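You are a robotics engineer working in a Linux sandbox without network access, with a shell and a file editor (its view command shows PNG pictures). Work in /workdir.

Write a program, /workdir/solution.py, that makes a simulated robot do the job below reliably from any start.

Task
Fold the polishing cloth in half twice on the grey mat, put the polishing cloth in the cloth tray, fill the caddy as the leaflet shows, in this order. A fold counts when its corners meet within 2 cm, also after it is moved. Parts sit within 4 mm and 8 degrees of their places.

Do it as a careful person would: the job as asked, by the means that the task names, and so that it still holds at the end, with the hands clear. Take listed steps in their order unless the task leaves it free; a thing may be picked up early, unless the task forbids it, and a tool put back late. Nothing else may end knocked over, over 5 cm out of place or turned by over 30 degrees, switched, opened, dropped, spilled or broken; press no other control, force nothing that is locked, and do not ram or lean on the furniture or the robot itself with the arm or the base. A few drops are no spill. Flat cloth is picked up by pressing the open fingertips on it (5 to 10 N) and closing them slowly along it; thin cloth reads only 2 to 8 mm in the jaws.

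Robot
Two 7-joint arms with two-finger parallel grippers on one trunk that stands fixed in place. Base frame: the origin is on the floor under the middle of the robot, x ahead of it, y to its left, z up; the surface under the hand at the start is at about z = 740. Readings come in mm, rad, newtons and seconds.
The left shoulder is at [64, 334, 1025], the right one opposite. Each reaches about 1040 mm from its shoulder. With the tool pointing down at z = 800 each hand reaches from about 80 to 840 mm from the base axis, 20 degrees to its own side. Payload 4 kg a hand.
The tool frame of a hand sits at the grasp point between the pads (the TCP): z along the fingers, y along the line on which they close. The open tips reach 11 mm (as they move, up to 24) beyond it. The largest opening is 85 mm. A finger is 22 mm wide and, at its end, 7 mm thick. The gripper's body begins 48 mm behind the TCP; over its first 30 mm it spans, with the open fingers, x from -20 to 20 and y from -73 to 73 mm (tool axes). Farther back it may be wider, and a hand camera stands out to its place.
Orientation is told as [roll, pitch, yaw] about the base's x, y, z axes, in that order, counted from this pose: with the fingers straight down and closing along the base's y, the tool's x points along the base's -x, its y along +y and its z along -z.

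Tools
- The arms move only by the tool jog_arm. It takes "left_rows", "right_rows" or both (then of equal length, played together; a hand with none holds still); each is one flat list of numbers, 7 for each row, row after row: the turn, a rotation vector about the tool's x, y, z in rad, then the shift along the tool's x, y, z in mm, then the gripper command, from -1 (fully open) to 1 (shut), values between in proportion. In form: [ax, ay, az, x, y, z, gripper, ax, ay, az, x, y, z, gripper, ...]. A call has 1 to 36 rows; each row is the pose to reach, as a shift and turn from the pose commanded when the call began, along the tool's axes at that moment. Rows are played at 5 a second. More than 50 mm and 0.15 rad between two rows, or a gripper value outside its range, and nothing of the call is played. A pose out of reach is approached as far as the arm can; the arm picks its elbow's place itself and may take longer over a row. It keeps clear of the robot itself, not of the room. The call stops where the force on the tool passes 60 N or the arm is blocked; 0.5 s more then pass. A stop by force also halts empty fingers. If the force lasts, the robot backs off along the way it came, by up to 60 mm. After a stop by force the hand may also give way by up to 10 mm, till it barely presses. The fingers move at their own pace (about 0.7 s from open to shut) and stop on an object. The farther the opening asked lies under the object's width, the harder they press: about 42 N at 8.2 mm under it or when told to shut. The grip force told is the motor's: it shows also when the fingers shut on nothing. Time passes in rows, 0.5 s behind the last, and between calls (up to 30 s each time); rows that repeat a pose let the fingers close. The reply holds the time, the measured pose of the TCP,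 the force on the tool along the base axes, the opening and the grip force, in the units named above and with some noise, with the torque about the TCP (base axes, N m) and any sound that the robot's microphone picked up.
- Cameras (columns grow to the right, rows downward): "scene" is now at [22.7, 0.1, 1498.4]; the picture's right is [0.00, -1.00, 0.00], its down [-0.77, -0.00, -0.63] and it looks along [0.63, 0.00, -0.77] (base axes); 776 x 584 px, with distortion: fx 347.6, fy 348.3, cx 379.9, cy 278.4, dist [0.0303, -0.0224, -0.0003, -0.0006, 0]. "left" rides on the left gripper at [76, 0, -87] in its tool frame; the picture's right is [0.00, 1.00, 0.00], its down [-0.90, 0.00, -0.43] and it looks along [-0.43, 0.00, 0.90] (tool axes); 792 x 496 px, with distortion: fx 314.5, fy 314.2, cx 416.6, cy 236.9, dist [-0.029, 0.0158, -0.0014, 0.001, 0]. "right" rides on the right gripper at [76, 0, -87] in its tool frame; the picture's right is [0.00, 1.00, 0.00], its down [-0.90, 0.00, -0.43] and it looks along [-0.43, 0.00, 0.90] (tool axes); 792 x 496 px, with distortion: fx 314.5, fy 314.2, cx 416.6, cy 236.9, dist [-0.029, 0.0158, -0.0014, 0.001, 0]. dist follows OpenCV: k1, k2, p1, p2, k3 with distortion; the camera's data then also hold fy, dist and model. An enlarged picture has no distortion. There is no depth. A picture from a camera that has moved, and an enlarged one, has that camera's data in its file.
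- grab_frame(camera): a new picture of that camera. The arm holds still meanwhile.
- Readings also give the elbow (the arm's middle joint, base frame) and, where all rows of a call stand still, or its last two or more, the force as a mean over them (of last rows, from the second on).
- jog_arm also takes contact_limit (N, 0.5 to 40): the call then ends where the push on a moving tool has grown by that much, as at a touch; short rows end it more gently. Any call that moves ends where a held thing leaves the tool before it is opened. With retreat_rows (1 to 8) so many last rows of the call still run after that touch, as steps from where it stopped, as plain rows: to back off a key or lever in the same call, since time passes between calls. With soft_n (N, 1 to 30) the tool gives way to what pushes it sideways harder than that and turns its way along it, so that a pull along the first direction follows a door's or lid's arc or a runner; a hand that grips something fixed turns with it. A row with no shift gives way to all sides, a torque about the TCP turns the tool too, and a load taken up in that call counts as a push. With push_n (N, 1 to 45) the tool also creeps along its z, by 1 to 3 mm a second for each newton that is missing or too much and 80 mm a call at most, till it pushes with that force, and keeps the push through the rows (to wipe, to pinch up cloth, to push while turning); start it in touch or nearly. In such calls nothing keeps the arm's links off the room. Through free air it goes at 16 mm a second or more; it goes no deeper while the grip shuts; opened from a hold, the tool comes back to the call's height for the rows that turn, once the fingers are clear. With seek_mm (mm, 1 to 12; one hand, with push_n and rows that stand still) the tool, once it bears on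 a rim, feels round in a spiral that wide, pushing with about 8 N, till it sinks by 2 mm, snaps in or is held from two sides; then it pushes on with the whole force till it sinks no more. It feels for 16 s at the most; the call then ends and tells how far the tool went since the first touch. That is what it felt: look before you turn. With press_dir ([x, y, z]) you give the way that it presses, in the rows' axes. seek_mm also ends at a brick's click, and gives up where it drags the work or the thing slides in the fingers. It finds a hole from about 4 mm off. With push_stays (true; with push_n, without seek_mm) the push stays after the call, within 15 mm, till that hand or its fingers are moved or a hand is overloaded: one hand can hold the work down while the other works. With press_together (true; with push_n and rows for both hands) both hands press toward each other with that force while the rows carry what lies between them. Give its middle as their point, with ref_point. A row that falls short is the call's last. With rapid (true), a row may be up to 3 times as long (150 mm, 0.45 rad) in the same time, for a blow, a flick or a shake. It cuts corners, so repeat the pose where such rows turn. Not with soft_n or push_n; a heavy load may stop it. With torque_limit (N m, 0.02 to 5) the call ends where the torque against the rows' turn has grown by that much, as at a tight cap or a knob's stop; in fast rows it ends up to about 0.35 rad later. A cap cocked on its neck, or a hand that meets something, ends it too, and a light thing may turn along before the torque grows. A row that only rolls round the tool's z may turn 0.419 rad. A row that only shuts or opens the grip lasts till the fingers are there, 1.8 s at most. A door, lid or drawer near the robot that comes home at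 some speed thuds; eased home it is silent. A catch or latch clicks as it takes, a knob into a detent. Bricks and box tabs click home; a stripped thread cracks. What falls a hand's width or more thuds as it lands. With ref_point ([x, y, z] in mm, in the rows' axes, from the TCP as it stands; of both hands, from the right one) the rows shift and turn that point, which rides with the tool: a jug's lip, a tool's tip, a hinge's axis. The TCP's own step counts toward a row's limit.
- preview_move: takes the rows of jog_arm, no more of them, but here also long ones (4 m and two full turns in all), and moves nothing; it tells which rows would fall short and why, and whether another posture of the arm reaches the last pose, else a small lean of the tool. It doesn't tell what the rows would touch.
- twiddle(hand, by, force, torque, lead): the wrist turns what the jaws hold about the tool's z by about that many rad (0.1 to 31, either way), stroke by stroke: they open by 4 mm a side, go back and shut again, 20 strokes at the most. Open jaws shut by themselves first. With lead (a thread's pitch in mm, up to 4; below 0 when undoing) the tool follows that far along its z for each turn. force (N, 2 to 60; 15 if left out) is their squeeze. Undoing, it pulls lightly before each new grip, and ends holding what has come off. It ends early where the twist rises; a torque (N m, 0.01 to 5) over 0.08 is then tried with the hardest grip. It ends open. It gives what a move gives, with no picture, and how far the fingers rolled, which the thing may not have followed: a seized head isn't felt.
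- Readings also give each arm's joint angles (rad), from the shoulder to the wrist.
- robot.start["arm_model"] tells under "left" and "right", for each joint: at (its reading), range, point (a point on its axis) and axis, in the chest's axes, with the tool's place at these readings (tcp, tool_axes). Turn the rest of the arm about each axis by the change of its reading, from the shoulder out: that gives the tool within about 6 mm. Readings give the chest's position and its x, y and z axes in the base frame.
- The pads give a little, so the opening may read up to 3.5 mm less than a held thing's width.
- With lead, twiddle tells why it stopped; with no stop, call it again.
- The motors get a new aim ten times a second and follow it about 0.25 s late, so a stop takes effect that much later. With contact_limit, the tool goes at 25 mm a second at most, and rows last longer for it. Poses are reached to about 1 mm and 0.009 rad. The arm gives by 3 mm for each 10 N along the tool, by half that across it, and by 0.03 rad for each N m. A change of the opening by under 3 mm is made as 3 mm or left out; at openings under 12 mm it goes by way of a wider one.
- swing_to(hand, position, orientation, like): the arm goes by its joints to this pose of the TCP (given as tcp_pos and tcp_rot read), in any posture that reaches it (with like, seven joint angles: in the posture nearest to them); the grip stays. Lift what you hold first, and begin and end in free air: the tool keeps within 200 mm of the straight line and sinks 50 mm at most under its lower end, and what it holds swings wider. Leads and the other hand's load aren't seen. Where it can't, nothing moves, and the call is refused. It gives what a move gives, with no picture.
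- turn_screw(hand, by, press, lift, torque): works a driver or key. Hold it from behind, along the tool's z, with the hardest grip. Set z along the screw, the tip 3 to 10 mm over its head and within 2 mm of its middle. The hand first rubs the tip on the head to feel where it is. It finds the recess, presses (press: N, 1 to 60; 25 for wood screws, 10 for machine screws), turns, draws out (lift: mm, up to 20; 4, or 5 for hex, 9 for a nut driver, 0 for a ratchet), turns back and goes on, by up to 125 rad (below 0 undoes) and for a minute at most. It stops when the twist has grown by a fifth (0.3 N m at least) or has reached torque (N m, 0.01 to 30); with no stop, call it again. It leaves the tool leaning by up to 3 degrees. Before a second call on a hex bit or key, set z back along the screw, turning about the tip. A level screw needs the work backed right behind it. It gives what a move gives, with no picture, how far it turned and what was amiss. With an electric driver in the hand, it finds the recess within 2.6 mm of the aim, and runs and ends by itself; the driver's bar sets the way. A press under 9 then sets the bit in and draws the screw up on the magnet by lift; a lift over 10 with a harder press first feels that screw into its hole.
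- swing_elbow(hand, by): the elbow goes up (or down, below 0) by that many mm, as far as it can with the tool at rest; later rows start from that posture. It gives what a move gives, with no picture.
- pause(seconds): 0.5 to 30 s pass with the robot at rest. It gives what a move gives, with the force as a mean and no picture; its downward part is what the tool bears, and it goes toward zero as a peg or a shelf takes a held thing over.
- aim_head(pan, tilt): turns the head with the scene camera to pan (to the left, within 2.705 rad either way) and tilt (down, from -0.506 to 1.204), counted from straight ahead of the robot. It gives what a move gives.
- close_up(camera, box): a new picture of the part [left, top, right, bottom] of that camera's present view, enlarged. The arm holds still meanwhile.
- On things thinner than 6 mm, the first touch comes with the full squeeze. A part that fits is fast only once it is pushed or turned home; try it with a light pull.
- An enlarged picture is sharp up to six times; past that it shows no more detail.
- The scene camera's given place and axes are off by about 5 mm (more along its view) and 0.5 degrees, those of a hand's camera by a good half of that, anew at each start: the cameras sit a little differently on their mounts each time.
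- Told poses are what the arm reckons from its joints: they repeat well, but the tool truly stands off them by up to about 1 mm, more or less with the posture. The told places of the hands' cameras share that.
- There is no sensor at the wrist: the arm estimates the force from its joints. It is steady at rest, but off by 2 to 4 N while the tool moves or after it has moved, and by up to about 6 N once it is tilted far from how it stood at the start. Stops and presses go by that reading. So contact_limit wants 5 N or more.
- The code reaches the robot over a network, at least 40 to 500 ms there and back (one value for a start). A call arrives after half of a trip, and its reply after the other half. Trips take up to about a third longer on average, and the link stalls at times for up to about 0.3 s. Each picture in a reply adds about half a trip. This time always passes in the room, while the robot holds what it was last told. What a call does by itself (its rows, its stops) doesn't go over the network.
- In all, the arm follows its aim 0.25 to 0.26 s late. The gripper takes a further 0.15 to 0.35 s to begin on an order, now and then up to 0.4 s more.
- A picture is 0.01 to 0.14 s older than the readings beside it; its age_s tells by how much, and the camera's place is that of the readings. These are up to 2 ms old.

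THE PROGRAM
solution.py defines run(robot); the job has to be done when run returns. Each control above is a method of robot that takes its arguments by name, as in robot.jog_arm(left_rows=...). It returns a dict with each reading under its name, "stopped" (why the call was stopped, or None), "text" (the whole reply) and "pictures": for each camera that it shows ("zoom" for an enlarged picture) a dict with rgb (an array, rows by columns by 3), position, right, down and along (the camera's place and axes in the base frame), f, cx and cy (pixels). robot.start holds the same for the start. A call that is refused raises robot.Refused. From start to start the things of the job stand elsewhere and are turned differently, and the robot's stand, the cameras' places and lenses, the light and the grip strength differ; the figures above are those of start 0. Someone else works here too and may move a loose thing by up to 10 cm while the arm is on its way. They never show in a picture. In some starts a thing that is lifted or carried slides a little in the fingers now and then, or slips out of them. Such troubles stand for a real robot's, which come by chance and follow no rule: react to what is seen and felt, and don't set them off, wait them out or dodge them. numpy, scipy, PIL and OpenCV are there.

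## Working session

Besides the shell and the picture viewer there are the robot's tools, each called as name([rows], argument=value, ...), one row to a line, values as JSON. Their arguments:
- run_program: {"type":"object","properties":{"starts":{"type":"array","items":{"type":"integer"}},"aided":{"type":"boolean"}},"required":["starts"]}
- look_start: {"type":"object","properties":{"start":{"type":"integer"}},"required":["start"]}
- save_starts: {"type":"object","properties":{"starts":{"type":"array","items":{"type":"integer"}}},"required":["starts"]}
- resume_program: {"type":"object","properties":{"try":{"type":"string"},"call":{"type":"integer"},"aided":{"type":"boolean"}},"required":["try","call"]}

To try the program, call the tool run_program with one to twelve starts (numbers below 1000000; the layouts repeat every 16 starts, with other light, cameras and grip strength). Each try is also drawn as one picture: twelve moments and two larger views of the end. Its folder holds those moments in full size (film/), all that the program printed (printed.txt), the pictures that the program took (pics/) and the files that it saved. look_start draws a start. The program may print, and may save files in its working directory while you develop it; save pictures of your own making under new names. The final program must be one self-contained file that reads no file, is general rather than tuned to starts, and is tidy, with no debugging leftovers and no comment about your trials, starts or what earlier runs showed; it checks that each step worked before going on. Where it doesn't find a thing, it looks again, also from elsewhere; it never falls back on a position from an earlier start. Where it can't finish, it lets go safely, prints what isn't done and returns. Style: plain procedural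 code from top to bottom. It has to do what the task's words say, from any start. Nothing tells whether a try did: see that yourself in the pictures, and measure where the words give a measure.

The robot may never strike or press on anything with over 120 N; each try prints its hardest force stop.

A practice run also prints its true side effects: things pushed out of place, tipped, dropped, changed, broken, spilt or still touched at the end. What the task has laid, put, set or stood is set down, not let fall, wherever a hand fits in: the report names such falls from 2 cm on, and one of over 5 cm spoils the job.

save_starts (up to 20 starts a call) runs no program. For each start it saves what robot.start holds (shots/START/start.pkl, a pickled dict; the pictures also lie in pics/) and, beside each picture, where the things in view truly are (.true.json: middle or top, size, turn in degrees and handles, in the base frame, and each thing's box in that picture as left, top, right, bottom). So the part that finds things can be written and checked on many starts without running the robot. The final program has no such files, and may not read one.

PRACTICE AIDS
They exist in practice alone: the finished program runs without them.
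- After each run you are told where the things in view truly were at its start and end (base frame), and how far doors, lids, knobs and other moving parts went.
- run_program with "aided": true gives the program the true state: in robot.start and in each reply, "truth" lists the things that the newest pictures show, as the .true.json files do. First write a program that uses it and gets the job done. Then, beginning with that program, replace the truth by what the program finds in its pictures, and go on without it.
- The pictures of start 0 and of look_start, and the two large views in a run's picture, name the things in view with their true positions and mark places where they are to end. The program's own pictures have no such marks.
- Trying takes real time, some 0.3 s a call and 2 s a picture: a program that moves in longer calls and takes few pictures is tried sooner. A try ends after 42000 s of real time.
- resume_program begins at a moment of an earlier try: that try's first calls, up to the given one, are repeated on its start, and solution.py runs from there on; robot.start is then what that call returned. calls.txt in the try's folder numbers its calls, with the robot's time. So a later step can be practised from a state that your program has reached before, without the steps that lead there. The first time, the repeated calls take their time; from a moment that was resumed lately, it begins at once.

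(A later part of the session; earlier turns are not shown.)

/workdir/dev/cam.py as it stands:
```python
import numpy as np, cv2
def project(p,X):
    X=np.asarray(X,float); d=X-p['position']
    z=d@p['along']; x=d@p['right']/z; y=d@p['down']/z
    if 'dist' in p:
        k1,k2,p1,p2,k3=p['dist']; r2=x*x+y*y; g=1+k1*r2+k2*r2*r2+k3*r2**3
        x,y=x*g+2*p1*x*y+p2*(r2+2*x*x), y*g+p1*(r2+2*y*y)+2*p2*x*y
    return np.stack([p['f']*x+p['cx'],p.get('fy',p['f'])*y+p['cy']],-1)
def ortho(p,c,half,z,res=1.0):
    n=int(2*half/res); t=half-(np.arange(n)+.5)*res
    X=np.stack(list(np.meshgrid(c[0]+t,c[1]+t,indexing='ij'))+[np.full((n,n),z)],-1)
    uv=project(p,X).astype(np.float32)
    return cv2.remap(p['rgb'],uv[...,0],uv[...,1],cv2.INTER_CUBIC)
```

```bash
cd /workdir; cat dev/dl.py dev/logs.py dev/cz.py dev/cz2.py dev/ctx.sh dev/build.sh dev/ed.py; ls runs | tail -14; ls runs/017_start806 runs/017_start806/film; cat runs/017_start806/out.txt | cut -c1-220 | head -220
```

```text
import sys,importlib; sys.path.insert(0,'/workdir'); sys.path.insert(0,'/workdir/dev')
import glob
exec(''.join(open(f).read() for f in sorted(glob.glob('/workdir/src/[a-y]_*.py'))),globals())
from logs import load,starts,pic,tr
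from montage import montage
from truth import truth
def note(*a): print(*[np.round(x,2) if isinstance(x,(float,np.ndarray)) else x for x in a])
def V(e): return view_of(pic(e))
def bgr(v): return np.ascontiguousarray(v['rgb'][...,::-1])
def show(ims,cols=3,scale=1,lab=None): montage(ims,cols,'/workdir/view/a.png',scale,lab)
def VV(e):
    v=V(e); f=e.get('fix',{}).get(e['kw']['camera'])
    return develop(corrected(v,f) if f is not None else v)
def pics(run,st,rx):
    import re
    return [e for e in load(run,st) if 'pic' in e and re.search(rx,e['who']+' '+e['kw']['camera'])]
def over(v,name,foot,axis,im=None,col=(255,0,255)):
    im=bgr(v).copy() if im is None else im
    for sh,pr in PARTS[name]['shape']:
        cv2.polylines(im,[cv2.convexHull((project(v,foot+rings(pr)@axes_along(axis).T)*16).astype(np.int32))],True,col,1,cv2.LINE_AA,4)
    return im
def world(st):
    T=truth(st%16); m=vec(*T['grey mat']['top']); state.update(front=m[0]-345,wall=m[1]-458,seated=set(),tried=[],parts={})
    state['leaflet']=vec(m[0]+120,m[1]+35,740),vec(m[0]+120,m[1]-365,740); state['cameras']={'scene':{'place':vec(23,0,1498)}}
    return T
import glob,pickle,numpy as np,cv2,sys
sys.path.insert(0,'/workdir/dev')
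from cam import project; from montage import montage
def load(run,st):
    d=glob.glob(f'/workdir/runs/{int(run):03d}_start{st}')+glob.glob(f'/workdir/runs/{int(run):03d}_start{st}_*'); L=[]
    with open(d[0]+'/log.pkl','rb') as f:
        while True:
            try: L.append(pickle.load(f))
            except EOFError: break
    return L
def starts(run): return sorted(int(d.split('start')[1].split('_')[0]) for d in glob.glob(f'/workdir/runs/{int(run):03d}_start*'))
def pic(e): return dict(e['pic'],rgb=cv2.imdecode(e['pic']['rgb'],1))
def tr(e): return {t['name']:t for t in e['r'].get('truth') or []}
def draw(e,mark=True):
    p=pic(e); im=p['rgb'][...,::-1].copy(); T=tr(e)
    if mark and 'polishing cloth' in T:
        for k,u in enumerate(np.clip(project(p,T['polishing cloth']['own_corners']),-999,9999).astype(int)):
            cv2.circle(im,tuple(u.tolist()),4,(255,0,0),-1); cv2.putText(im,str(k),tuple(u.tolist()),0,.8,(0,0,255),2)
    return im
if __name__=='__main__':
    # logs.py RUN starts|all scale cols SEL   SEL: python list of picture indices, '#n,n' call numbers, or a regex on the caller
    import re
    run=sys.argv[1]; sts=starts(run) if sys.argv[2]=='all' else sys.argv[2].split(','); sel=sys.argv[5]; ims=[];lab=[]
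    for st in sts:
        P=[e for e in load(run,st) if 'pic' in e]
        if sel[0]=='[': E=[P[i] if -len(P)<=i<len(P) else None for i in eval(sel)]
        elif sel[0]=='#': E=[e for e in P if e['n'] in eval(sel[1:]+',')]
        else: E=[e for e in P if re.search(sel,e['who']+' '+e['kw'].get('camera',''))]
        for e in E:
            ims.append(draw(e) if e else np.zeros((9,9,3),np.uint8)); lab.append(f"{st} #{e['n']} {e['who'][:28]}" if e else '')
    montage(ims,int(sys.argv[4]),'/workdir/view/a.png',float(sys.argv[3]),lab); print(len(ims))
exec(open('/workdir/dev/dl.py').read())
# cz.py RUN start:calls ... -> top-down rectified crops of the cloth
def top(e,half=(190,200),res=1.0,mark=True,c=None):
    v=VV(e); k=np.array(tr(e)['polishing cloth']['own_corners']) if tr(e).get('polishing cloth') else None
    c=k.mean(0) if c is None else c
    cells=grid(c[0]+np.arange(half[0],-half[0],-res),c[1]+np.arange(half[1],-half[1],-res),742.)
    im=np.ascontiguousarray(sample(v,bgr(v),cells))
    if mark and k is not None:
        for i,p in enumerate(k):
            q=unproject(v,project(v,p),742.); u=(int((c[1]+half[1]-q[1])/res),int((c[0]+half[0]-q[0])/res))
            cv2.circle(im,u,2,(255,0,0),-1); cv2.putText(im,f'{i}:{p[2]-740:.0f}',(u[0]-14,u[1]+16),0,.42,(0,0,255),1)
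    return im
if __name__=='__main__':
    ims=[];lab=[]
    for a in sys.argv[4:]:
        st,rx=a.split(':')
        for e in (pics(sys.argv[1],st,rx) if not rx[0].isdigit() else [e for e in load(sys.argv[1],st) if e['n'] in eval(rx+',')]):
            ims.append(top(e,res=float(sys.argv[2]))); lab.append(f"{st} #{e['n']}")
    show(ims,int(sys.argv[3]),1,lab); print(len(ims))
src=open('/workdir/dev/cz.py').read().split("if __name__")[0]; exec(src)
ims=[];lab=[]
for a in sys.argv[2:]:
    st,n,i=a.split(':'); e=[e for e in load(sys.argv[1],st) if e['n']==int(n)][0]; v=V(e); k=np.array(tr(e)['polishing cloth']['own_corners'])
    p=k[int(i)]+unit(level(k.mean(0)-k[int(i)]))*18; u=project(v,p); s=48*v['f']/norm(p-v['place']); z=150/s
    im=cv2.warpAffine(bgr(v),np.array([[z,0,150-z*u[0]],[0,z,150-z*u[1]]]),(300,300),flags=cv2.INTER_CUBIC)
    g=im.astype(np.float32); g=np.clip(g+2*(g-cv2.GaussianBlur(g,(0,0),15)),0,255).astype(np.uint8)
    cv2.circle(g,tuple(((project(v,k[int(i)])-u)*z+150).astype(int).tolist()),2,(255,0,0),-1); ims.append(g); lab.append(a)
show(ims,5,1,lab)
#!/bin/bash
# ctx.sh RUN START REGEX BEFORE [max]
grep -E -m${5:-1} -B$4 "$3" /workdir/runs/$(printf %03d $1)_start$2/out.txt | grep -vE '^(truth|go|part|seated|caddy|tray)' | sed -E 's/<whole_cloth[^ ]*//; s/<attempt[^ ]*//; s/\.[0-9]([],])/\1/g; s/ \[([0-9]+) [0-9]+\]/ t\1/' | cut -c1-${6:-250}
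#!/bin/bash
# dev/build.sh [experiment files]  -> solution.py with the spy;   dev/build.sh final -> clean solution.py
cd /workdir
if [ "$1" = final ]; then cat src/[a-y]_*.py | grep -v '#dbg$' > solution.py; else cat src/[a-y]_*.py "$@" src/z_dev.py > solution.py; fi
python3 -m py_compile solution.py && date
def ed(f,*pairs):
    p='/workdir/src/'+f; s=open(p).read()
    for a,b in zip(pairs[::2],pairs[1::2]):
        if isinstance(a,tuple):
            i=s.index(a[0]); j=s.index(a[1],i) if a[1] else len(s); s=s[:i]+b+s[j:]
        else:
            assert a in s, (f,a); s=s.replace(a,b)
    open(p,'w').write(s)
017_start806
017_start816
018_start832
018_start833
018_start834
018_start835
018_start836
018_start838
018_start839
018_start842
018_start843
018_start845
018_start846
018_start847
runs/017_start806:
calls.txt
film
film.png
log.pkl
out.txt
pics
printed.txt
solution.py

runs/017_start806/film:
00_0s.png
01_20s.png
02_45s.png
03_65s.png
04_87s.png
05_107s.png
06_131s.png
07_155s.png
08_184s.png
09_219s.png
10_259s.png
11_296s.png
#1 [1 4] aim_h get_ready<experiment 
#2 [1 6] grab_ get_ready<experiment scene
#3 [3 10] jog_a get_ready<experiment |l [399.6,300.3,1019.4] F[0,0,0] w85.1 e[109,344,1442] j0.03 |r [429.8,-230.7,1020.4] F[0,-1,1] w85.1 e[129,-212,1423] j-0.01 
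#4 [12 32] swing swing<get_ready<experiment |l [299.6,420.0,1000.2] F[0,1,0] w85.1 e[32,326,1445] j0.45 
#5 [20 56] swing swing<get_ready<experiment |r [380.4,-259.5,1000.1] F[1,0,0] w85.1 e[104,-325,1443] j0.63 
#6 [22 61] jog_a get_ready<experiment |r [213.8,-320.1,999.1] F[2,0,0] w85.1 e[-76,-359,1422] j0.25 
#7 [22 63] close get_ready<experiment scene
tray [529,292,-0] 0.94
bounds 308.72 -501.13 [799,100,740] [714,-311,740]
#8 [22 66] close survey<get_ready<experiment scene
caddy [550,-310,-0] 0.72
seated cleaner bottle [4.03,0.18] -676.80
part cleaner bottle [735,-428,784] 1.03 0.30 0.42
seated dust blower [0.24,0.9] -2168.38
part dust blower [383,-87,797] 1.00 0.73 0.72
seated swab tube [66,-74] 0.00
part swab tube [644,-108,782] 0.66 0.12 -0.09
seated lens brush [-0.47,1.93] -851.40
part lens brush [348,-276,782] 0.19 1.01 0.84
survey [] [550,-310,768] -0.14 [] [742,-431,740] [0,0,1] [382,-87,740] [0,0,1] [638,-106,740] [0,0,1] [347,-248,748] [0.37,-0.93,0]
go [424,292,960] 233.85 13 [array([ 299.6,  420. , 1000.2]), array([423.7203418 , 291.86863105, 960.        ])]
#9 [27 77] jog_a go<travel<calibrate |l [423.9,291.7,959.7] F[-1,0,0] w85.1 e[50,334,1445] j0.19 
go [510,-310,950] 100.10 13 [array([ 215., -320., 1000.]), array([ 510.39187996, -309.8175564 ,  950.        ])]
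#10 [29 84] jog_a go<travel<calibrate |r [510.3,-310.4,950.3] F[-3,0,0] w85.1 e[134,-324,1439] j0.37 
#11 [29 85] close calibrate_hand_camera<calibrate<get_ready left
handcal left [-1.14,-0.3,2.48] 0.99
#12 [29 88] close calibrate_hand_camera<calibrate<get_ready right
handcal right [-0.42,-0.15,4.7] 0.98
#13 [29 90] close calibrate<get_ready<experiment left
tray [518,301,0] 0.99
#14 [29 92] close calibrate<get_ready<experiment right
caddy [543,-305,-0] 0.87
go [300,420,1000] 233.85 13 [array([423.7203418 , 291.86863105, 960.        ]), array([ 300.,  420., 1000.])]
#15 [32 99] jog_a go<travel<park |l [300.7,419.5,1000.1] F[0,0,0] w85.1 e[33,326,1445] j0.45 
go [215,-320,1000] 100.48 13 [array([ 510.39187996, -309.8175564 ,  950.        ]), array([ 215., -320., 1000.])]
#16 [35 104] jog_a go<travel<park |r [214.4,-320.3,999.5] F[1,0,1] w85.1 e[-78,-356,1421] j0.25 
#17 [35 106] close calibrate<get_ready<experiment scene
tray [529,291,-0] 0.94
caddy [551,-310,-0] 0.71
calib [[518,301,740],[543,-305,768]] [-2,2,-14] [5.39,6.15,3.66] 296.81 -487.78
#18 [35 108] close survey<make_room<first scene
caddy [543,-305,-0] 0.71
seated cleaner bottle [2.12,-0.34] -658.00
part cleaner bottle [729,-422,784] 1.03 0.30 0.43
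seated dust blower [73,77] 0.00
part dust blower [373,-82,797] 1.02 0.74 0.72
seated swab tube [92,-30] 0.00
part swab tube [635,-102,782] 0.69 0.12 -0.10
seated lens brush [-0.27,2.19] -819.09
part lens brush [339,-272,782] 0.19 1.01 0.85
survey [] [543,-305,768] -0.13 [] [736,-425,740] [0,0,1] [373,-82,740] [0,0,1] [629,-99,740] [0,0,1] [338,-246,748] [0.38,-0.92,0]
#19 [35 114] close find_tray_again<make_room<first scene
tray [516,301,0] 0.96
plan dust blower 23.40 0.55 1 0 [373,-82,799] [0.45,-0.26,-0.85] [0.74,-0.43,0.52]
#20 [45 139] swing swing<travel<take<shift_part |r [372.9,-81.6,969.7] F[-1,-1,-1] w85.1 e[123,-223,1427] j0.60 
go [373,-82,899] 36.89 13 [array([372.9, -81.6, 969.7]), array([373.07179228, -81.59598998, 899.        ])]
#21 [47 142] jog_a go<travel<take |r [372.9,-81.8,898.9] F[0,-1,1] w70.0 e[143,-176,1408] j0.49 
#22 [47 144] close <genexpr><take<shift_part right
part dust blower [375,-80,797] 0.92 0.63 0.58
#23 [48 148] jog_a take<shift_part<make_room |r [376.6,-81.4,893.9] F[0,0,1] w70.0 e[147,-172,1405] j0.50 
#24 [53 160] jog_a take<shift_part<make_room |r [376.8,-81.3,799.6] F[-1,0,1] w70.0 e[166,-92,1356] j0.42 
#25 [55 167] jog_a take<shift_part<make_room |r [376.3,-81.4,800.5] F[-1,-1,4] w44.4 e[165,-93,1356] j0.42 
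took dust blower [376,-81,740] [0,0,1] 44.40 10.40
#26 [56 170] jog_a take<shift_part<make_room |r [376.7,-81.8,822.9] F[0,-2,-2] w44.4 e[162,-114,1371] j0.43 
go [376,-81,1010] 85.81 13 [array([376.3, -81.4, 822.5]), array([ 376.3,  -81.4, 1010. ])]
#27 [58 179] jog_a go<travel<set_down |r [375.4,-81.4,1010.8] F[-1,0,-2] w44.4 e[113,-243,1433] j0.68 
#28 [61 190] swing swing<travel<set_down<shift_part |r [461.8,-287.7,1010.2] F[2,0,-2] w44.4 e[214,-260,1410] j0.62 
go [462,-413,821] 28.02 13 [array([ 461.8, -287.7, 1010.2]), array([ 461.80993236, -412.77821143,  821.        ])]
#29 [63 200] jog_a go<travel<set_down |r [462.0,-412.4,819.8] F[1,-3,-1] w44.4 e[309,-266,1358] j0.55 
#30 [65 208] jog_a set_down<shift_part<make_room |r [462.9,-411.4,800.4] F[0,-1,-1] w44.4 e[322,-259,1346] j0.55 stopped in row 6 (right hand): the force on the tool changed by as much as was asked; the commanded pose no
#31 [66 211] jog_a set_down<shift_part<make_room |r [463.0,-411.7,800.4] F[0,-2,-1] w44.4 e[323,-258,1346] j0.55 
#32 [68 217] jog_a let_go<set_down<shift_part |r [463.0,-411.7,800.4] F[0,-2,-1] w60.1 e[323,-258,1346] j0.55 
#33 [70 222] jog_a let_go<set_down<shift_part |r [462.3,-412.3,900.5] F[2,0,-2] w60.1 e[251,-285,1397] j0.61 
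go [463,-288,970] 28.90 13 [array([ 462.9, -411.4,  900.4]), array([ 462.9       , -287.77821143,  970.        ])]
#34 [71 226] jog_a go<travel<park |r [461.5,-288.0,970.0] F[2,0,0] w60.1 e[227,-253,1403] j0.74 
#35 [78 245] swing swing<travel<park<survey |r [215.1,-287.7,1000.0] F[2,2,0] w60.1 e[-66,-372,1424] j0.26 
go [215,-320,1000] 61.01 13 [array([ 215.1, -287.7, 1000. ]), array([ 215., -320., 1000.])]
#36 [79 249] jog_a go<travel<park |r [214.4,-320.4,1000.3] F[-1,0,-1] w60.1 e[-76,-371,1421] j0.25 
#37 [79 251] close survey<make_room<first scene
caddy [543,-305,-0] 0.71
seated cleaner bottle [2,2.29] -657.20
part cleaner bottle [729,-422,784] 1.03 0.30 0.43
seated dust blower [1.16,-0.94] -2108.47
part dust blower [462,-412,797] 1.10 0.89 0.80
seated swab tube [116,-73] 0.00
part swab tube [636,-102,782] 0.68 0.10 -0.12
seated lens brush [0.81,2.32] -818.50
part lens brush [339,-272,782] 0.19 1.01 0.84
survey [] [543,-305,768] -0.13 [] [736,-425,740] [0,0,1] [629,-99,740] [0,0,1] [338,-246,748] [0.38,-0.92,0] [461,-411,740] [0,0,1]
#38 [79 257] close find_tray_again<make_room<first scene
tray [517,300,0] 0.96
plan swab tube 28.00 0 1 0 [629,-99,812] [0,0,-1] [1,0,0]
go [629,-99,912] 63.88 13 [array([ 215., -320., 1000.]), array([629.4019277 , -98.64864489, 912.        ])]
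#39 [87 278] jog_a go<travel<take |r [628.2,-97.6,911.0] F[0,0,0] w44.0 e[350,-213,1307] j0.74 
#40 [87 280] close <genexpr><take<shift_part right
part swab tube [624,-101,782] 0.91 -0.25 -0.47
#41 [89 284] jog_a take<shift_part<make_room |r [628.4,-99.7,907.1] F[-1,0,0] w44.0 e[350,-214,1307] j0.76 
#42 [94 297] jog_a take<shift_part<make_room |r [629.8,-99.5,811.0] F[0,0,0] w44.0 e[376,-204,1273] j0.97 
#43 [96 304] jog_a take<shift_part<make_room |r [629.8,-99.4,811.4] F[0,0,0] w24.4 e[376,-204,1273] j0.97 
took swab tube [629,-100,740] [0,0,1] 24.40 17.10
#44 [97 308] jog_a take<shift_part<make_room |r [630.4,-99.6,832.5] F[-1,-1,0] w24.4 e[370,-206,1281] j0.93 
go [682,-373,834] 32.68 13 [array([629.8, -99.4, 900. ]), array([ 681.80993236, -372.77821143,  900.        ])]
#45 [101 323] jog_a go<travel<set_down |r [682.7,-372.7,833.0] F[1,1,0] w24.4 e[398,-355,1274] j0.90 
#46 [103 331] jog_a set_down<shift_part<make_room |r [682.6,-372.7,811.4] F[1,-1,1] w24.4 e[404,-356,1265] j0.95 stopped in row 7 (right hand): the force on the tool changed by as much as was asked; the commanded pose no
#47 [104 335] jog_a set_down<shift_part<make_room |r [682.7,-372.8,811.5] F[1,-1,1] w24.4 e[404,-356,1265] j0.95 
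#48 [106 341] jog_a let_go<set_down<shift_part |r [682.7,-372.7,811.5] F[1,-1,1] w39.2 e[404,-356,1265] j0.95 
#49 [107 346] jog_a let_go<set_down<shift_part |r [682.6,-372.7,912.1] F[0,0,-2] w39.2 e[379,-354,1299] j0.72 
go [215,-320,1000] 53.35 13 [array([ 682.6, -372.7,  911.4]), array([ 215., -320., 1000.])]
#50 [111 355] jog_a go<travel<park |r [213.9,-321.1,998.7] F[2,-1,0] w39.2 e[-80,-333,1422] j0.25 
#51 [111 357] close survey<make_room<first scene
caddy [543,-305,-0] 0.71
seated cleaner bottle [2.04,3] -655.80
part cleaner bottle [729,-426,784] 0.84 -0.19 0.22
seated dust blower [171,-73] 0.00
part dust blower [462,-412,797] 1.10 0.89 0.81
seated swab tube [116,-73] 0.00
part swab tube [686,-375,782] 0.95 0.48 0.34
seated lens brush [-1.02,1.92] -818.82
part lens brush [339,-272,782] 0.19 1.02 0.85
survey [] [543,-305,768] -0.13 [] [736,-425,740] [0,0,1] [338,-245,748] [0.38,-0.92,0] [461,-411,740] [0,0,1] [685,-373,740] [0,0,1]
#52 [111 362] close find_tray_again<make_room<first scene
tray [516,301,0] 0.96
origin [395,-15,740] 296.81
#53 [114 368] jog_a step_aside<take_near_side<spread |l [416.2,284.3,930.2] F[-2,0,0] w29.7 e[172,337,1430] j0.57 |r [415.2,-316.1,929.2] F[1,0,-1] w29.9 e[167,-336,1432] j0.56 
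#54 [114 370] close cloth_outline<take_near_side<spread scene
truth [[222,2,4],[194,-79,1],[28,-60,1],[116,73,2]]
#55 [117 380] jog_a sweep<pinch<take_near_side |r [423.0,-102.5,786.0] F[0,0,0] w45.1 e[261,-171,1358] j0.61 
#56 [119 395] jog_a sweep<pinch<take_near_side |r [425.3,-101.5,763.6] F[1,0,6] w46.0 e[276,-165,1346] j0.59 
F 6.50
#57 [121 421] jog_a sweep<pinch<take_near_side |r [440.1,-89.8,767.2] F[-4,-4,12] w6.8 e[279,-158,1340] j0.67 
W 1 6.80
#58 [123 441] jog_a carry<take_near_side<spread |r [443.0,-95.8,774.7] F[1,1,1] w2.0 e[334,-260,1337] j0.68 
#59 [126 469] jog_a sweep<pinch<take_near_side |l [482.6,24.5,786.0] F[-1,0,-1] w49.5 e[290,138,1320] j0.94 
#60 [128 495] jog_a sweep<pinch<take_near_side |l [484.7,23.4,763.6] F[0,0,9] w50.8 e[299,132,1309] j0.93 
F 9.00
#61 [131 542] jog_a sweep<pinch<take_near_side |l [504.8,11.6,768.7] F[-2,2,11] w10.8 e[307,127,1298] j1.04 
W 1 10.80
#62 [134 587] jog_a carry<carry_abreast<hang_taut |l [374.5,58.3,1124.7] F[1,-1,1] w8.8 e[55,338,1445] j0.73 |r [371.3,-90.6,1124.8] F[1,-1,1] w2.0 e[43,-341,1445] j0.70 
#63 [137 611] jog_a carry<carry_abreast<hang_taut |l [374.5,72.4,1124.7] F[0,-2,0] w8.8 e[51,339,1445] j0.71 |r [371.5,-105.4,1124.6] F[1,3,1] w2.0 e[39,-341,1445] j0.68 stopped in row 9 (right hand): the force on the to
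taut 120.24 151.00 [0.0, -1.7, -0.3] [0.8, 2.9, 0.9]
#64 [138 624] jog_a carry<carry_abreast<hang_taut |l [372.9,72.1,1124.1] F[0,0,0] w8.8 e[50,339,1445] j0.71 |r [372.9,-101.8,1124.6] F[1,1,0] w2.0 e[42,-341,1445] j0.69 
#65 [142 664] jog_a carry<carry_abreast<lay_out |l [655.3,66.1,814.1] F[-1,0,1] w8.8 e[374,203,1274] j1.09 |r [657.2,-95.3,815.4] F[0,0,1] w2.0 e[376,-216,1279] j1.08 
#66 [142 666] close cloth_outline<lay_out<lay_out scene
truth [[-5,134,1],[7,-135,23],[232,-32,22],[283,114,49]]
edge [-12,131,0] [21,-145,0] [4,5,19]
#67 [144 679] jog_a carry<carry_abreast<spread |l [627.5,65.8,798.1] F[1,-2,0] w8.8 e[365,202,1284] j1.18 |r [629.1,-95.0,799.4] F[1,0,0] w2.0 e[366,-215,1289] j1.16 
#68 [145 692] jog_a release<spread<first |l [628.6,65.7,801.6] F[0,0,-1] w24.0 e[364,202,1286] j1.18 |r [629.5,-95.0,802.6] F[0,0,0] w24.0 e[365,-215,1291] j1.16 
#69 [147 702] jog_a release<spread<first |l [627.1,71.9,871.8] F[1,1,0] w36.1 e[338,211,1317] j1.04 |r [628.8,-100.9,872.9] F[0,0,-2] w36.1 e[338,-223,1322] j1.04 
#70 [150 712] jog_a step_aside<fold_once<first |l [414.8,285.5,930.5] F[0,-1,-1] w29.9 e[169,319,1431] j0.57 |r [415.9,-316.2,930.4] F[2,0,-1] w29.9 e[166,-326,1432] j0.56 
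#71 [150 713] close cloth_outline<fold_once<first scene
truth [[-5,134,1],[7,-135,23],[224,-33,5],[207,119,46]]
edge [-12,132,0] [21,-145,0] [5,5,18]
#72 [153 720] jog_a sweep<pinch<fold_once |l [392.9,110.8,785.4] F[0,1,0] w44.0 e[253,183,1369] j0.50 |r [424.9,-151.5,786.3] F[1,0,1] w44.0 e[274,-210,1367] j0.53 
#73 [155 730] jog_a sweep<pinch<fold_once |l [394.3,109.8,762.6] F[-2,-1,7] w44.4 e[270,176,1355] j0.50 |r [425.6,-151.2,763.2] F[0,0,6] w44.4 e[291,-204,1354] j0.52 
F 6.80 6.20
#74 [157 756] jog_a sweep<pinch<fold_once |l [409.4,97.7,765.5] F[-4,5,9] w0.0 e[274,171,1350] j0.57 |r [438.4,-135.3,765.5] F[-1,-4,9] w2.4 e[293,-197,1349] j0.59 
W 1 0.00 2.40
#75 [158 766] jog_a pinch<fold_once<first |l [409.8,97.1,782.1] F[0,0,-2] w0.0 e[263,177,1360] j0.58 
#76 [159 780] jog_a sweep<pinch<fold_once |l [394.1,110.6,786.1] F[2,0,-1] w47.3 e[252,187,1371] j0.49 
#77 [161 799] jog_a sweep<pinch<fold_once |l [394.0,109.5,762.1] F[0,1,7] w47.5 e[269,177,1356] j0.48 
F 6.60
#78 [163 826] jog_a sweep<pinch<fold_once |l [411.2,95.8,765.6] F[-5,3,8] w0.0 e[272,170,1351] j0.56 
W 1 0.00
#79 [164 836] jog_a pinch<fold_once<first |l [412.0,95.8,782.0] F[1,0,-1] w0.0 e[261,176,1361] j0.57 
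#80 [166 850] jog_a sweep<pinch<fold_once |l [394.8,109.1,786.0] F[0,0,0] w50.4 e[251,188,1372] j0.48 
#81 [167 870] jog_a sweep<pinch<fold_once |l [394.5,109.3,762.3] F[0,0,7] w50.8 e[268,178,1357] j0.47 
F 7.30
#82 [170 908] jog_a sweep<pinch<fold_once |l [415.6,92.5,764.9] F[0,0,7] w4.4 e[272,170,1351] j0.55 
W 1 4.40
#83 [174 964] jog_a carry<carry_abreast<fold_once |l [447.2,110.7,1094.0] F[1,-1,-1] w2.4 e[119,328,1441] j0.80 |r [447.8,-141.0,1095.0] F[0,0,0] w2.4 e[117,-329,1442] j0.79 
#84 [176 990] jog_a carry<carry_abreast<fold_once |l [372.6,115.4,1093.9] F[2,0,2] w2.4 e[47,337,1445] j0.61 |r [373.6,-146.1,1094.7] F[1,0,0] w2.4 e[44,-337,1445] j0.60 
#85 [180 1036] jog_a carry<carry_abreast<lay_out |l [655.5,110.6,814.0] F[0,0,1] w2.4 e[378,236,1283] j1.11 |r [657.1,-139.5,815.5] F[-1,-1,0] w2.4 e[379,-245,1286] j1.10 
#86 [180 1039] close cloth_outline<lay_out<lay_out scene
truth [[261,120,52],[248,-101,71],[15,-181,10],[-11,125,5]]
edge [-15,124,0] [17,-183,0] [1.76,2.26,3]
#87 [181 1056] jog_a carry<carry_abreast<fold_once |l [628.1,109.4,798.0] F[1,-1,-1] w2.4 e[370,235,1293] j1.14 |r [629.8,-139.4,799.8] F[0,0,1] w2.4 e[370,-246,1297] j1.11 
#88 [183 1071] jog_a release<fold_once<first |l [628.3,109.9,800.9] F[0,0,-1] w24.4 e[369,235,1294] j1.14 |r [629.8,-139.0,802.6] F[1,0,-1] w24.4 e[369,-245,1298] j1.11 
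#89 [184 1085] jog_a release<fold_once<first |l [626.9,115.7,871.3] F[0,0,0] w36.3 e[341,242,1326] j1.06 |r [628.9,-145.5,872.7] F[0,0,0] w36.3 e[340,-251,1329] j1.05 
#90 [188 1096] jog_a step_aside<fold_once<first |l [414.7,285.4,929.8] F[0,-1,0] w30.4 e[169,326,1431] j0.56 |r [416.3,-316.0,930.4] F[0,1,0] w30.4 e[167,-330,1432] j0.56 
#91 [188 1098] close cloth_outline<fold_once<first scene
truth [[229,144,3],[203,-63,3],[15,-180,10],[-11,125,5]]
edge [-15,124,0] [18,-183,0] [2.29,2.69,2.8]
#92 [190 1105] jog_a sweep<pinch<fold_once |l [389.4,102.2,786.0] F[-1,-1,0] w44.4 e[255,187,1369] j0.52 |r [420.4,-189.6,786.5] F[0,-1,-1] w44.4 e[277,-236,1373] j0.47 
#93 [192 1115] jog_a sweep<pinch<fold_once |l [390.1,102.1,762.6] F[-1,-1,6] w44.9 e[271,177,1355] j0.50 |r [421.0,-188.9,763.0] F[-1,0,7] w44.9 e[296,-232,1359] j0.46 
F 6.10 7.40
#94 [195 1142] jog_a sweep<pinch<fold_once |l [405.3,89.3,765.5] F[-5,3,10] w2.0 e[274,171,1350] j0.58 |r [433.3,-174.1,765.8] F[-2,-4,8] w1.5 e[296,-222,1356] j0.52 
W 1 2.00 1.50
#95 [198 1186] jog_a carry<carry_abreast<fold_once |l [447.1,129.5,1094.8] F[0,-1,0] w2.0 e[118,337,1442] j0.80 |r [447.7,-158.6,1094.6] F[0,0,1] w1.5 e[118,-334,1442] j0.79 
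#96 [200 1206] jog_a carry<carry_abreast<fold_once |l [372.5,133.8,1094.0] F[3,0,0] w2.0 e[44,335,1445] j0.61 |r [373.4,-164.0,1094.9] F[0,1,1] w1.5 e[45,-336,1445] j0.61 
#97 [204 1246] jog_a carry<carry_abreast<lay_out |l [655.7,128.1,814.3] F[-1,-1,0] w2.0 e[381,258,1287] j1.13 |r [657.2,-157.8,816.0] F[1,0,1] w1.5 e[380,-260,1289] j1.10 
#98 [204 1248] close cloth_outline<lay_out<lay_out scene
truth [[-11,126,1],[17,-180,4],[262,-125,68],[261,138,53]]
edge [-18,127,0] [19,-182,0] [4.74,4.06,1.86]
#99 [208 1294] jog_a carry<fold_once<first |l [391.6,105.6,772.9] F[1,-3,1] w2.0 e[297,263,1366] j0.35 |r [427.7,-187.4,773.5] F[0,0,1] w1.5 e[313,-317,1361] j0.44 
#100 [210 1311] jog_a release<fold_once<first |l [391.7,105.6,775.4] F[0,0,0] w24.0 e[295,263,1368] j0.36 |r [427.9,-187.6,776.5] F[1,-1,0] w23.5 e[310,-316,1363] j0.44 
#101 [211 1322] jog_a release<fold_once<first |l [390.3,110.4,846.2] F[0,-1,0] w36.1 e[227,278,1408] j0.40 |r [428.5,-193.0,846.6] F[0,0,1] w35.6 e[249,-315,1400] j0.48 
#102 [214 1328] jog_a step_aside<fold_once<first |l [414.5,285.8,929.6] F[-1,-2,0] w29.9 e[170,336,1431] j0.56 |r [416.5,-316.1,930.7] F[0,0,1] w29.7 e[168,-335,1432] j0.56 
#103 [214 1330] close corner_shots<mend<succeeds scene
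#104 [214 1331] close corner_shots<mend<succeeds left
#105 [214 1333] close corner_shots<mend<succeeds right
K fold1 [[-11,126,1],[17,-181,7],[15,-182,11],[-10,119,3]] 12.00 309
E1 [1,-7,2] [-2,-1,4]
#106 [217 1343] jog_a smooth<mend<succeeds |l [425.7,73.9,771.6] F[0,0,1] w0.0 e[273,156,1344] j0.67 |r [453.3,-148.8,771.5] F[0,0,0] w0.0 e[301,-212,1349] j0.63 
#107 [219 1365] jog_a smooth<mend<succeeds |l [382.7,107.9,766.3] F[-1,-2,5] w0.0 e[261,172,1359] j0.48 |r [419.6,-192.6,766.7] F[0,0,4] w0.0 e[294,-236,1361] j0.46 
F 5.30 4.50
#108 [221 1376] jog_a smooth<mend<succeeds |l [381.9,107.6,838.1] F[0,0,-1] w0.0 e[212,201,1396] j0.53 |r [419.3,-192.5,838.4] F[1,0,-1] w0.0 e[239,-255,1398] j0.51 
#109 [223 1382] jog_a step_aside<mend<succeeds |l [414.3,285.3,929.9] F[-1,-1,-1] w29.9 e[168,319,1431] j0.56 |r [415.7,-315.5,930.7] F[0,0,0] w29.9 e[166,-335,1432] j0.56 
#110 [223 1384] close corner_shots<mend<succeeds scene
#111 [223 1385] close corner_shots<mend<succeeds left
#112 [223 1387] close corner_shots<mend<succeeds right
K ironed [[-11,126,1],[17,-182,6],[14,-183,8],[-8,116,3]] 12.00 310
E1 [3,-10,2] [-3,-1,2]
V 32 16 0.60 44 1
#113 [223 1389] close cloth_outline<fold_again<second scene
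truth [[-11,126,1],[17,-182,6],[14,-183,8],[-8,116,3]]
edge [-22,127,0] [17,-189,0] [7,5,2]
depth 154.36
#114 [226 1395] jog_a sweep<pinch<fold_again |l [512.6,112.5,783.2] F[0,0,1] w58.1 e[325,215,1330] j0.86 
#115 [228 1407] jog_a sweep<pinch<fold_again |l [511.6,113.6,760.7] F[0,0,6] w58.3 e[336,209,1318] j0.85 
F 6.40
```

```bash
cd /workdir; for s in 645 660 679 696 716 733 751 761 779 798 806 816; do echo "== $s"; grep -E '^(taut|W |tip|edge|FAILED|E1|K |V |depth|origin)' runs/017_start$s/out.txt | cut -c1-110 | tr '\n' ';' | sed 's/\.00//g' | cut -c1-1500; echo; done
```

```text
== 645
origin [454,-18,740] 398.62;W 1 5.50;W 1 3.30;taut 106.92 220.80 [2.7, -2.4, -2.1] [1.4, 1.5, 1.3];edge [11,151,0] [-10,-107,0] [5,5,28];tip right [-7,-97,0] [0.9,0.44,0] False;W 1 2.90;taut 294.46 361.21 [4.2, -3.8, -1.7] [0.8, 0.9, -0.2];edge [247,218,0] [69,15,0] [29,1,22];tip left [69,13,0] [1,0.05,0] True;W 1 2;taut 235.39 257.16 [1.4, -1.9, -1.2] [1.2, 0.4, 0.2];edge [54,155,0] [7,-120,0] [8,4,18];edge [54,154,0] [6,-120,0] [9,4,18];W 1 2 1.50;edge [19,195,0] [-16,-119,0] [1,14,0];edge [19,195,0] [-15,-119,0] [1,14,0];W 1 2 2;edge [-1,139,0] [3,-166,0] [16,4,5];edge [-1,138,0] [3,-166,0] [16,4,6];W 1 2.40 1.50;edge [-0,173,0] [-2,-136,0] [6,10,3];edge [-1,174,0] [-2,-136,0] [6,10,3];W 1 1.50 2;edge [-0,146,0] [1,-164,0] [19,5,3];FAILED first 0 the cloth's corners won't lie flat;

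== 660
origin [504,-118,740] 449.03;W 1 1.90;W 1 7.60;taut 82.93 203.11 [0.2, 1.6, -0.3] [-0.1, 0.2, 0.9];edge [50,82,0] [-1,-56,0] [16,5,84];tip right [4,-55,0] [0.92,0.39,0] False;W 1 2.90;taut 257.55 347.06 [0.7, -1.0, -0.4] [-0.5, 1.9, -1.7];edge [96,58,0] [220,-95,0] [8,27,59];tip right [102,54,0] [1,-0.06,0] True;W 1 7.90;FAILED first 1 the cloth slipped;

== 679
origin [395,-15,740] 297.45;W 1 1.90;W 1 3.10;taut 110.08 121.32 [1.2, -1.4, 1.0] [-1.2, -0.8, -1.7];edge [5,72,0] [7,-109,0] [4,6,67];tip right [-2,-99,0] [0.95,0.32,0] False;W 1 2.40;taut 261.20 348.21 [1.0, -3.2, 2.5] [0.8, -0.1, -1.5];edge [246,234,0] [64,20,0] [12,1,17];tip left [64,19,0] [1,0.05,0] True;W 1 1.20;taut 239.14 265.93 [0.5, -1.9, 2.0] [-0.1, -0.5, -2.8];edge [3,168,0] [8,-143,0] [5.1,4.24,1.97];edge [3,170,0] [9,-143,0] [6.63,4.25,1.29];W 1 1.60 1.60;edge [-14,135,0] [16,-177,0] [2,13,0];K fold1 [[-11,138,1],[19,-168,11],[18,-170,23],[-6,129,5]] 23 310;E1 [5,-9,4] [-1,-2,12];K ironed [[-11,138,1],[15,-173,8],[-25,-164,1],[-21,139,1]] 17 314;E1 [-10,1,0] [-40,9,-7];V 70 0 0.70 44 0;V lowered;edge [-36,149,0] [-26,-164,0] [19,5,1];depth 158.10;W 2 2.90;K laid2 [[10,-135,30],[16,-172,8],[-30,-157,1],[-2,-147,33]] 45;K fold2 [[11,-149,17],[15,-173,6],[-30,-156,1],[-8,-169,23]] 44 48;K ironed2 [[-2,-161,10],[14,-174,1],[-30,-157,1],[-23,-184,10]] 38 47;W 3 4.30;K tray [[59,276,14],[80,234,12],[23,280,5],[48,237,17]] 45 74;

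== 696
origin [368,-65,740] 248.42;W 1 0;W 1 2.70;W 1 4.30;taut 92.10 125.60 [-2.2, 1.2, 0.1] [-0.7, 0.9, -2.1];edge [98,121,0] [13,11,0] [11,6,88];tip right [18,13,0] [0.99,0.12,0] False;W 1 2.30;taut 199.53 318.90 [-0.6, -0.2, 1.0] [-1.3, 3.2, -2.3];edge [77,61,0] [192,-78,0] [11,26,67];tip left [86,54,0] [1,-0.05,0] False;W 1 1.60;taut 246.95 279.88 [0.0, -1.1, 0.5] [-1.8, 2.4, -1.4];edge [-18,149,0] [-8,-162,0] [4.51,2.47,2.12];edge [-18,149,0] [-8,-162,0] [4.52,2.47,2.12];W 1 2.30 2;edge [-1,171,0] [-6,-147,0] [3,15,2];edge [-1,171,0] [-6,-147,0] [2,15,2];W 1 1.60 2.30;edge [1,111,0] [4,-151,0] [13,19,26];edge [1,112,0] [3,-150,0] [13,20,27];W 1 2 2.70;edge [18,157,0] [-1,-156,0] [1,12,1];edge [18,158,0] [-1,-156,0] [2,12,0];W 1 1.60 2.30;edge [-8,119,0] [17,-185,0] [8,8,5];FAILED first 3 a hand was stopped as it carried the cloth;

== 716
origin [454,-15,740] 398.71;W 1 6.40;W 1 7.60;taut 79.46 95.22 [-0.3, -1.6, -1.2] [-2.3, 1.8, 0.1];edge [29,110,0] [26,-129,0] [19,15,38];tip right [29,-109,0] [0.88,0.47,0] False;W 1 8.40;taut 232 350.87 [-0.4, -2.5, -1.5] [-0.5, 2.7, 0.0];edge [314,269,0] [93,-16,0] [71,10,23];tip left [98,-21,0] [1,0.01,0] True;W 1 6;FAILED first 4 the cloth slipped;

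== 733
origin [404,-115,740] 349.41;W 1 2.30;W 1 7.20;taut 107.78 142.13 [0.2, -2.2, 1.4] [0.9, 1.8, -1.1];edge [66,77,0] [2,-32,0] [15,8,94];tip right [9,-33,0] [0.96,0.27,0] False;W 1 2.30;taut 225.37 345.04 [0.4, -3.3, 2.3] [-0.6, 3.5, -0.8];edge [117,68,0] [255,-134,0] [5,27,35];tip left [116,64,0] [0.98,-0.19,0] True;W 1 0;W 1 1.90;taut 238.85 288.78 [-0.7, -2.2, 0.9] [1.0, 3.3, -1.1];edge [65,194,0] [22,-109,0] [6.35,2.87,4.92];edge [65,193,0] [22,-109,0] [5.77,2.86,5.01];FAILED first 5 a finger met something on its way to the cloth;

== 751
origin [400,-15,740] 345.04;W 1 2.40;W 1 3.10;taut 109.40 143.67 [-0.8, -3.7, 1.0] [0.6, 2.5, 1.1];edge [85,103,0] [-1,-39,0] [12,7,74];tip right [6,-38,0] [0.97,0.24,0] False;W 1 2.40;taut 233.16 353.47 [-0.1, -3.1, 0.9] [0.4, 1.0, -0.6];edge [103,62,0] [189,-76,0] [2,25,76];tip left [104,61,0] [0.99,-0.17,0] True;W 1 0;W 1 1.90;taut 248.71 298.72 [0.7, -4.3, 1.6] [1.4, 3.2, -0.4];edge [75,203,0] [21,-94,0] [10,4,7];edge [103,204,0] [14,-97,0] [7,3,1];W 1 4.30 1.70;edge [-2,170,0] [-14,-162,0] [37,17,9];edge [-6,191,0] [-14,-162,0] [70,19,19];FAILED first 6 the cloth doesn't lie flat;

== 761
origin [395,-19,740] 299.35;W 1 5.80;W 1 7.90;taut 105.58 129.42 [-0.3, 0.5, 0.6] [0.5, 0.0, 0.5];edge [31,85,0] [-20,-73,0] [14,19,75];tip right [-9,-70,0] [0.93,0.38,0] False;W 1 2.50;taut 252.15 363.35 [-0.5, -3.0, 0.4] [-1.4, 2.3, 0.1];edge [67,26,0] [172,-88,0] [1,26,80];tip left [67,26,0] [1,-0.03,0] True;W 1 4.70;FAILED first 7 the cloth slipped;

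== 779
origin [452,-63,740] 396.73;W 1 2.70;W 1 6.10;taut 120.51 136.97 [0.5, -5.6, 4.2] [2.4, 4.8, -3.6];edge [75,124,0] [-3,-34,0] [7,6,69];tip right [2,-34,0] [0.95,0.32,0] False;W 1 2.30;taut 231.19 346.42 [0.1, -4.5, 3.7] [2.1, 3.6, -5.4];edge [132,97,0] [57,15,0] [26,2,102];tip left [59,14,0] [1,0.04,0] True;W 1 2.10;taut 232.48 261.96 [0.7, -3.9, 2.4] [2.7, 4.2, -3.9];edge [10,178,0] [6,-134,0] [1.1,6.7,1.23];edge [10,179,0] [8,-135,0] [1.29,5.2,0.91];W 1 1.70 1.70;edge [-25,140,0] [-10,-176,0] [2,12,1];K fold1 [[-18,142,1],[-5,-164,10],[-4,-163,28],[-22,125,8]] 28 307;E1 [-4,-17,7] [1,1,18];K ironed [[-18,142,1],[-10,-169,5],[-38,-171,1],[-28,129,3]] 15 314;E1 [-10,-13,2] [-28,-2,-4];V 20 16 0.75 44 0;edge [-27,141,0] [-43,-180,0] [12,12,3];depth 147.94;W 2 2.70;W 2 3.10;K laid2 [[68,-61,8],[-10,-167,6],[-41,-160,1],[-22,-134,16]] 42;K fold2 [[67,-60,8],[-11,-168,5],[-42,-160,1],[-34,-165,20]] 32 148;FAILED second 8 bad fold 2;

== 798
origin [406,-66,740] 351.31;W 1 2.80;W 1 2.80;taut 110.51 119.19 [2.2, -2.0, -0.8] [-1.4, 1.8, -0.5];edge [23,77,0] [-10,-69,0] [8,21,83];tip right [2,-64,0] [0.84,0.54,0] False;W 1 2.40;taut 239.79 346.14 [2.2, -3.2, -1.4] [-1.7, 1.8, -1.2];edge [130,85,0] [66,11,0] [26,2,109];tip left [67,12,0] [1,0.06,0] True;W 1 1.60;taut 231.55 255.54 [2.3, -3.0, -2.1] [-1.2, 1.4, -1.5];edge [61,146,0] [11,-134,0] [15,2,16];edge [61,145,0] [11,-134,0] [15,2,16];W 1 2.40 1.60;edge [70,180,0] [-4,-105,0] [30,12,10];edge [67,179,0] [-4,-105,0] [31,12,11];W 1 2.80 2.80;edge [38,166,0] [-0,-119,0] [17,2,14];edge [38,166,0] [-0,-119,0] [17,2,14];W 1 2.40 1.60;edge [14,191,0] [-16,-118,0] [7,11,3];edge [14,191,0] [-15,-118,0] [8,11,3];W 1 2.40 2.40;edge [8,152,0] [-1,-159,0] [10,5,2];K fold1 [[-4,143,7],[-3,-150,11],[-4,-155,5],[5,149,1]] 17 304;E1 [-9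,-6,6] [1,5,6];K ironed [[-5,146,3],[-2,-147,4],[-5,-156,4],[4,150,1]] 17 306;E1 [-9,-4,2] [3,9,0];V 45 16 0.60 44 0;edge [1,151,0] [-12,-164,0] [8,14,1];depth 151.93;W 2 2.80;W 2 4;K laid2 [[8,-132,28],[-7,-141,7],[-5,-155,5],[23,-113,10]] 43;K fold2 [[-1,-157,23],[-6,-140,7],[-5,-155,4],[31,-122,27]] 30 54;K ironed2 [[-5,-178,2],[-3,-142,3],[-4,-156,3],[31,-132,30]] 30 65;W 3 3.60;K tray [[87,235,19],[82,264,14],[75,249,8],[120,282,33]] 41 61;

== 806
origin [395,-15,740] 296.81;W 1 6.80;W 1 10.80;taut 120.24 151 [0.0, -1.7, -0.3] [0.8, 2.9, 0.9];edge [-12,131,0] [21,-145,0] [4,5,19];edge [-12,132,0] [21,-145,0] [5,5,18];W 1 0 2.40;W 1 0;W 1 4.40;edge [-15,124,0] [17,-183,0] [1.76,2.26,3];edge [-15,124,0] [18,-183,0] [2.29,2.69,2.8];W 1 2 1.50;edge [-18,127,0] [19,-182,0] [4.74,4.06,1.86];K fold1 [[-11,126,1],[17,-181,7],[15,-182,11],[-10,119,3]] 12 309;E1 [1,-7,2] [-2,-1,4];K ironed [[-11,126,1],[17,-182,6],[14,-183,8],[-8,116,3]] 12 310;E1 [3,-10,2] [-3,-1,2];V 32 16 0.60 44 1;edge [-22,127,0] [17,-189,0] [7,5,2];depth 154.36;W 2 7.30;W 2 3.50;K laid2 [[34,-146,14],[15,-180,6],[11,-179,8],[39,-151,22]] 33;K fold2 [[26,-167,22],[15,-181,3],[11,-180,5],[37,-186,15]] 23 28;K ironed2 [[27,-187,17],[15,-181,2],[11,-180,4],[34,-194,9]] 23 27;W 3 10.30;K tray [[47,253,19],[37,240,8],[36,240,10],[56,233,16]] 37 22;

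== 816
origin [454,-13,740] 398.72;W 1 3.20;W 1 4.80;taut 108.60 125.22 [-1.9, -4.5, -0.6] [0.9, 1.0, -0.2];edge [70,129,0] [-8,-84,0] [8,4,44];tip right [-5,-82,0] [0.91,0.42,0] False;W 1 2.40;taut 258.63 352.37 [-1.2, -0.7, -1.4] [0.0, 0.4, -0.4];edge [107,65,0] [202,-72,0] [12,25,74];tip left [116,53,0] [1,-0.03,0] True;W 1 5.60;FAILED first 11 the cloth slipped;
```

```bash
cd /workdir; python3 dev/logs.py 17 660,716,761,816,645,798 0.42 5 'lay_out<spread|lay_out<lay_out' 
```

```text
22
```

View /workdir/view/a.png

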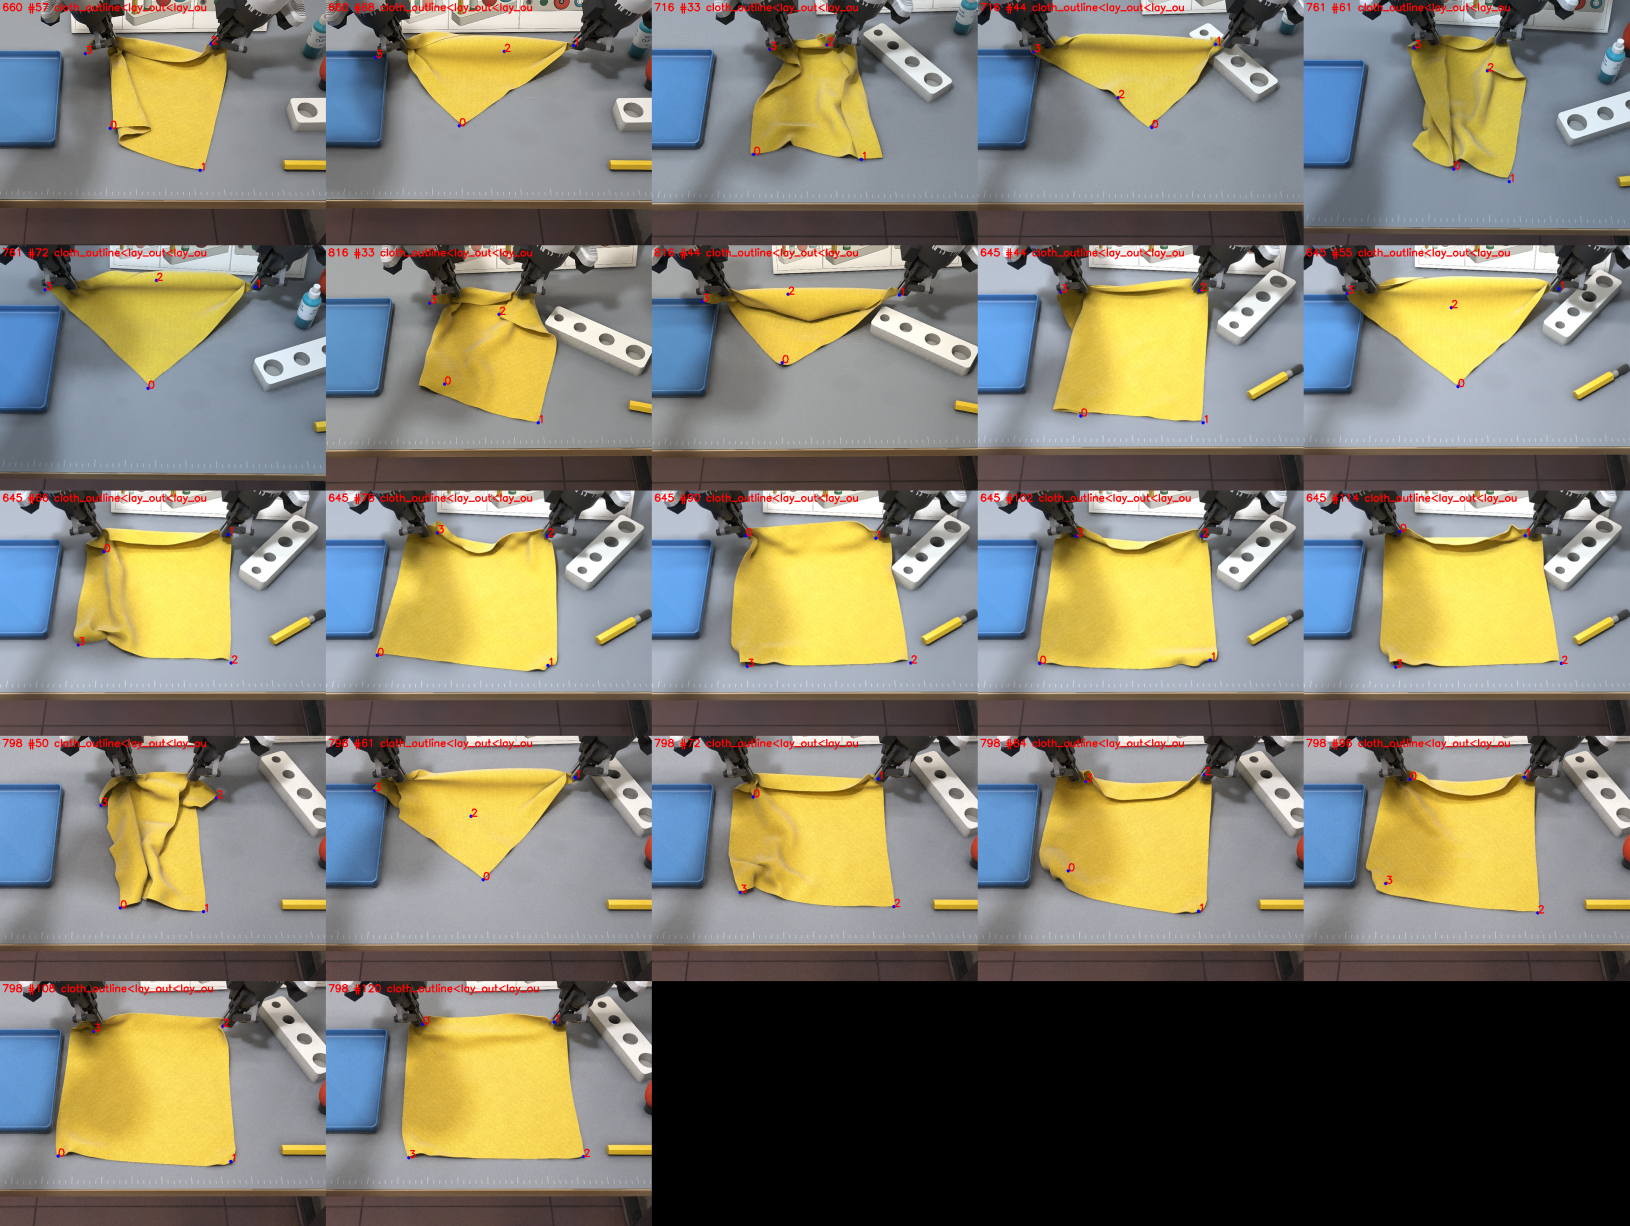

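```bash
cd /workdir; python3 dev/logs.py 17 806,798,679 0.5 4 'snap|corner_shots<(second|third|mend).*(scene|right)|third.*left'
```

```text
33
```

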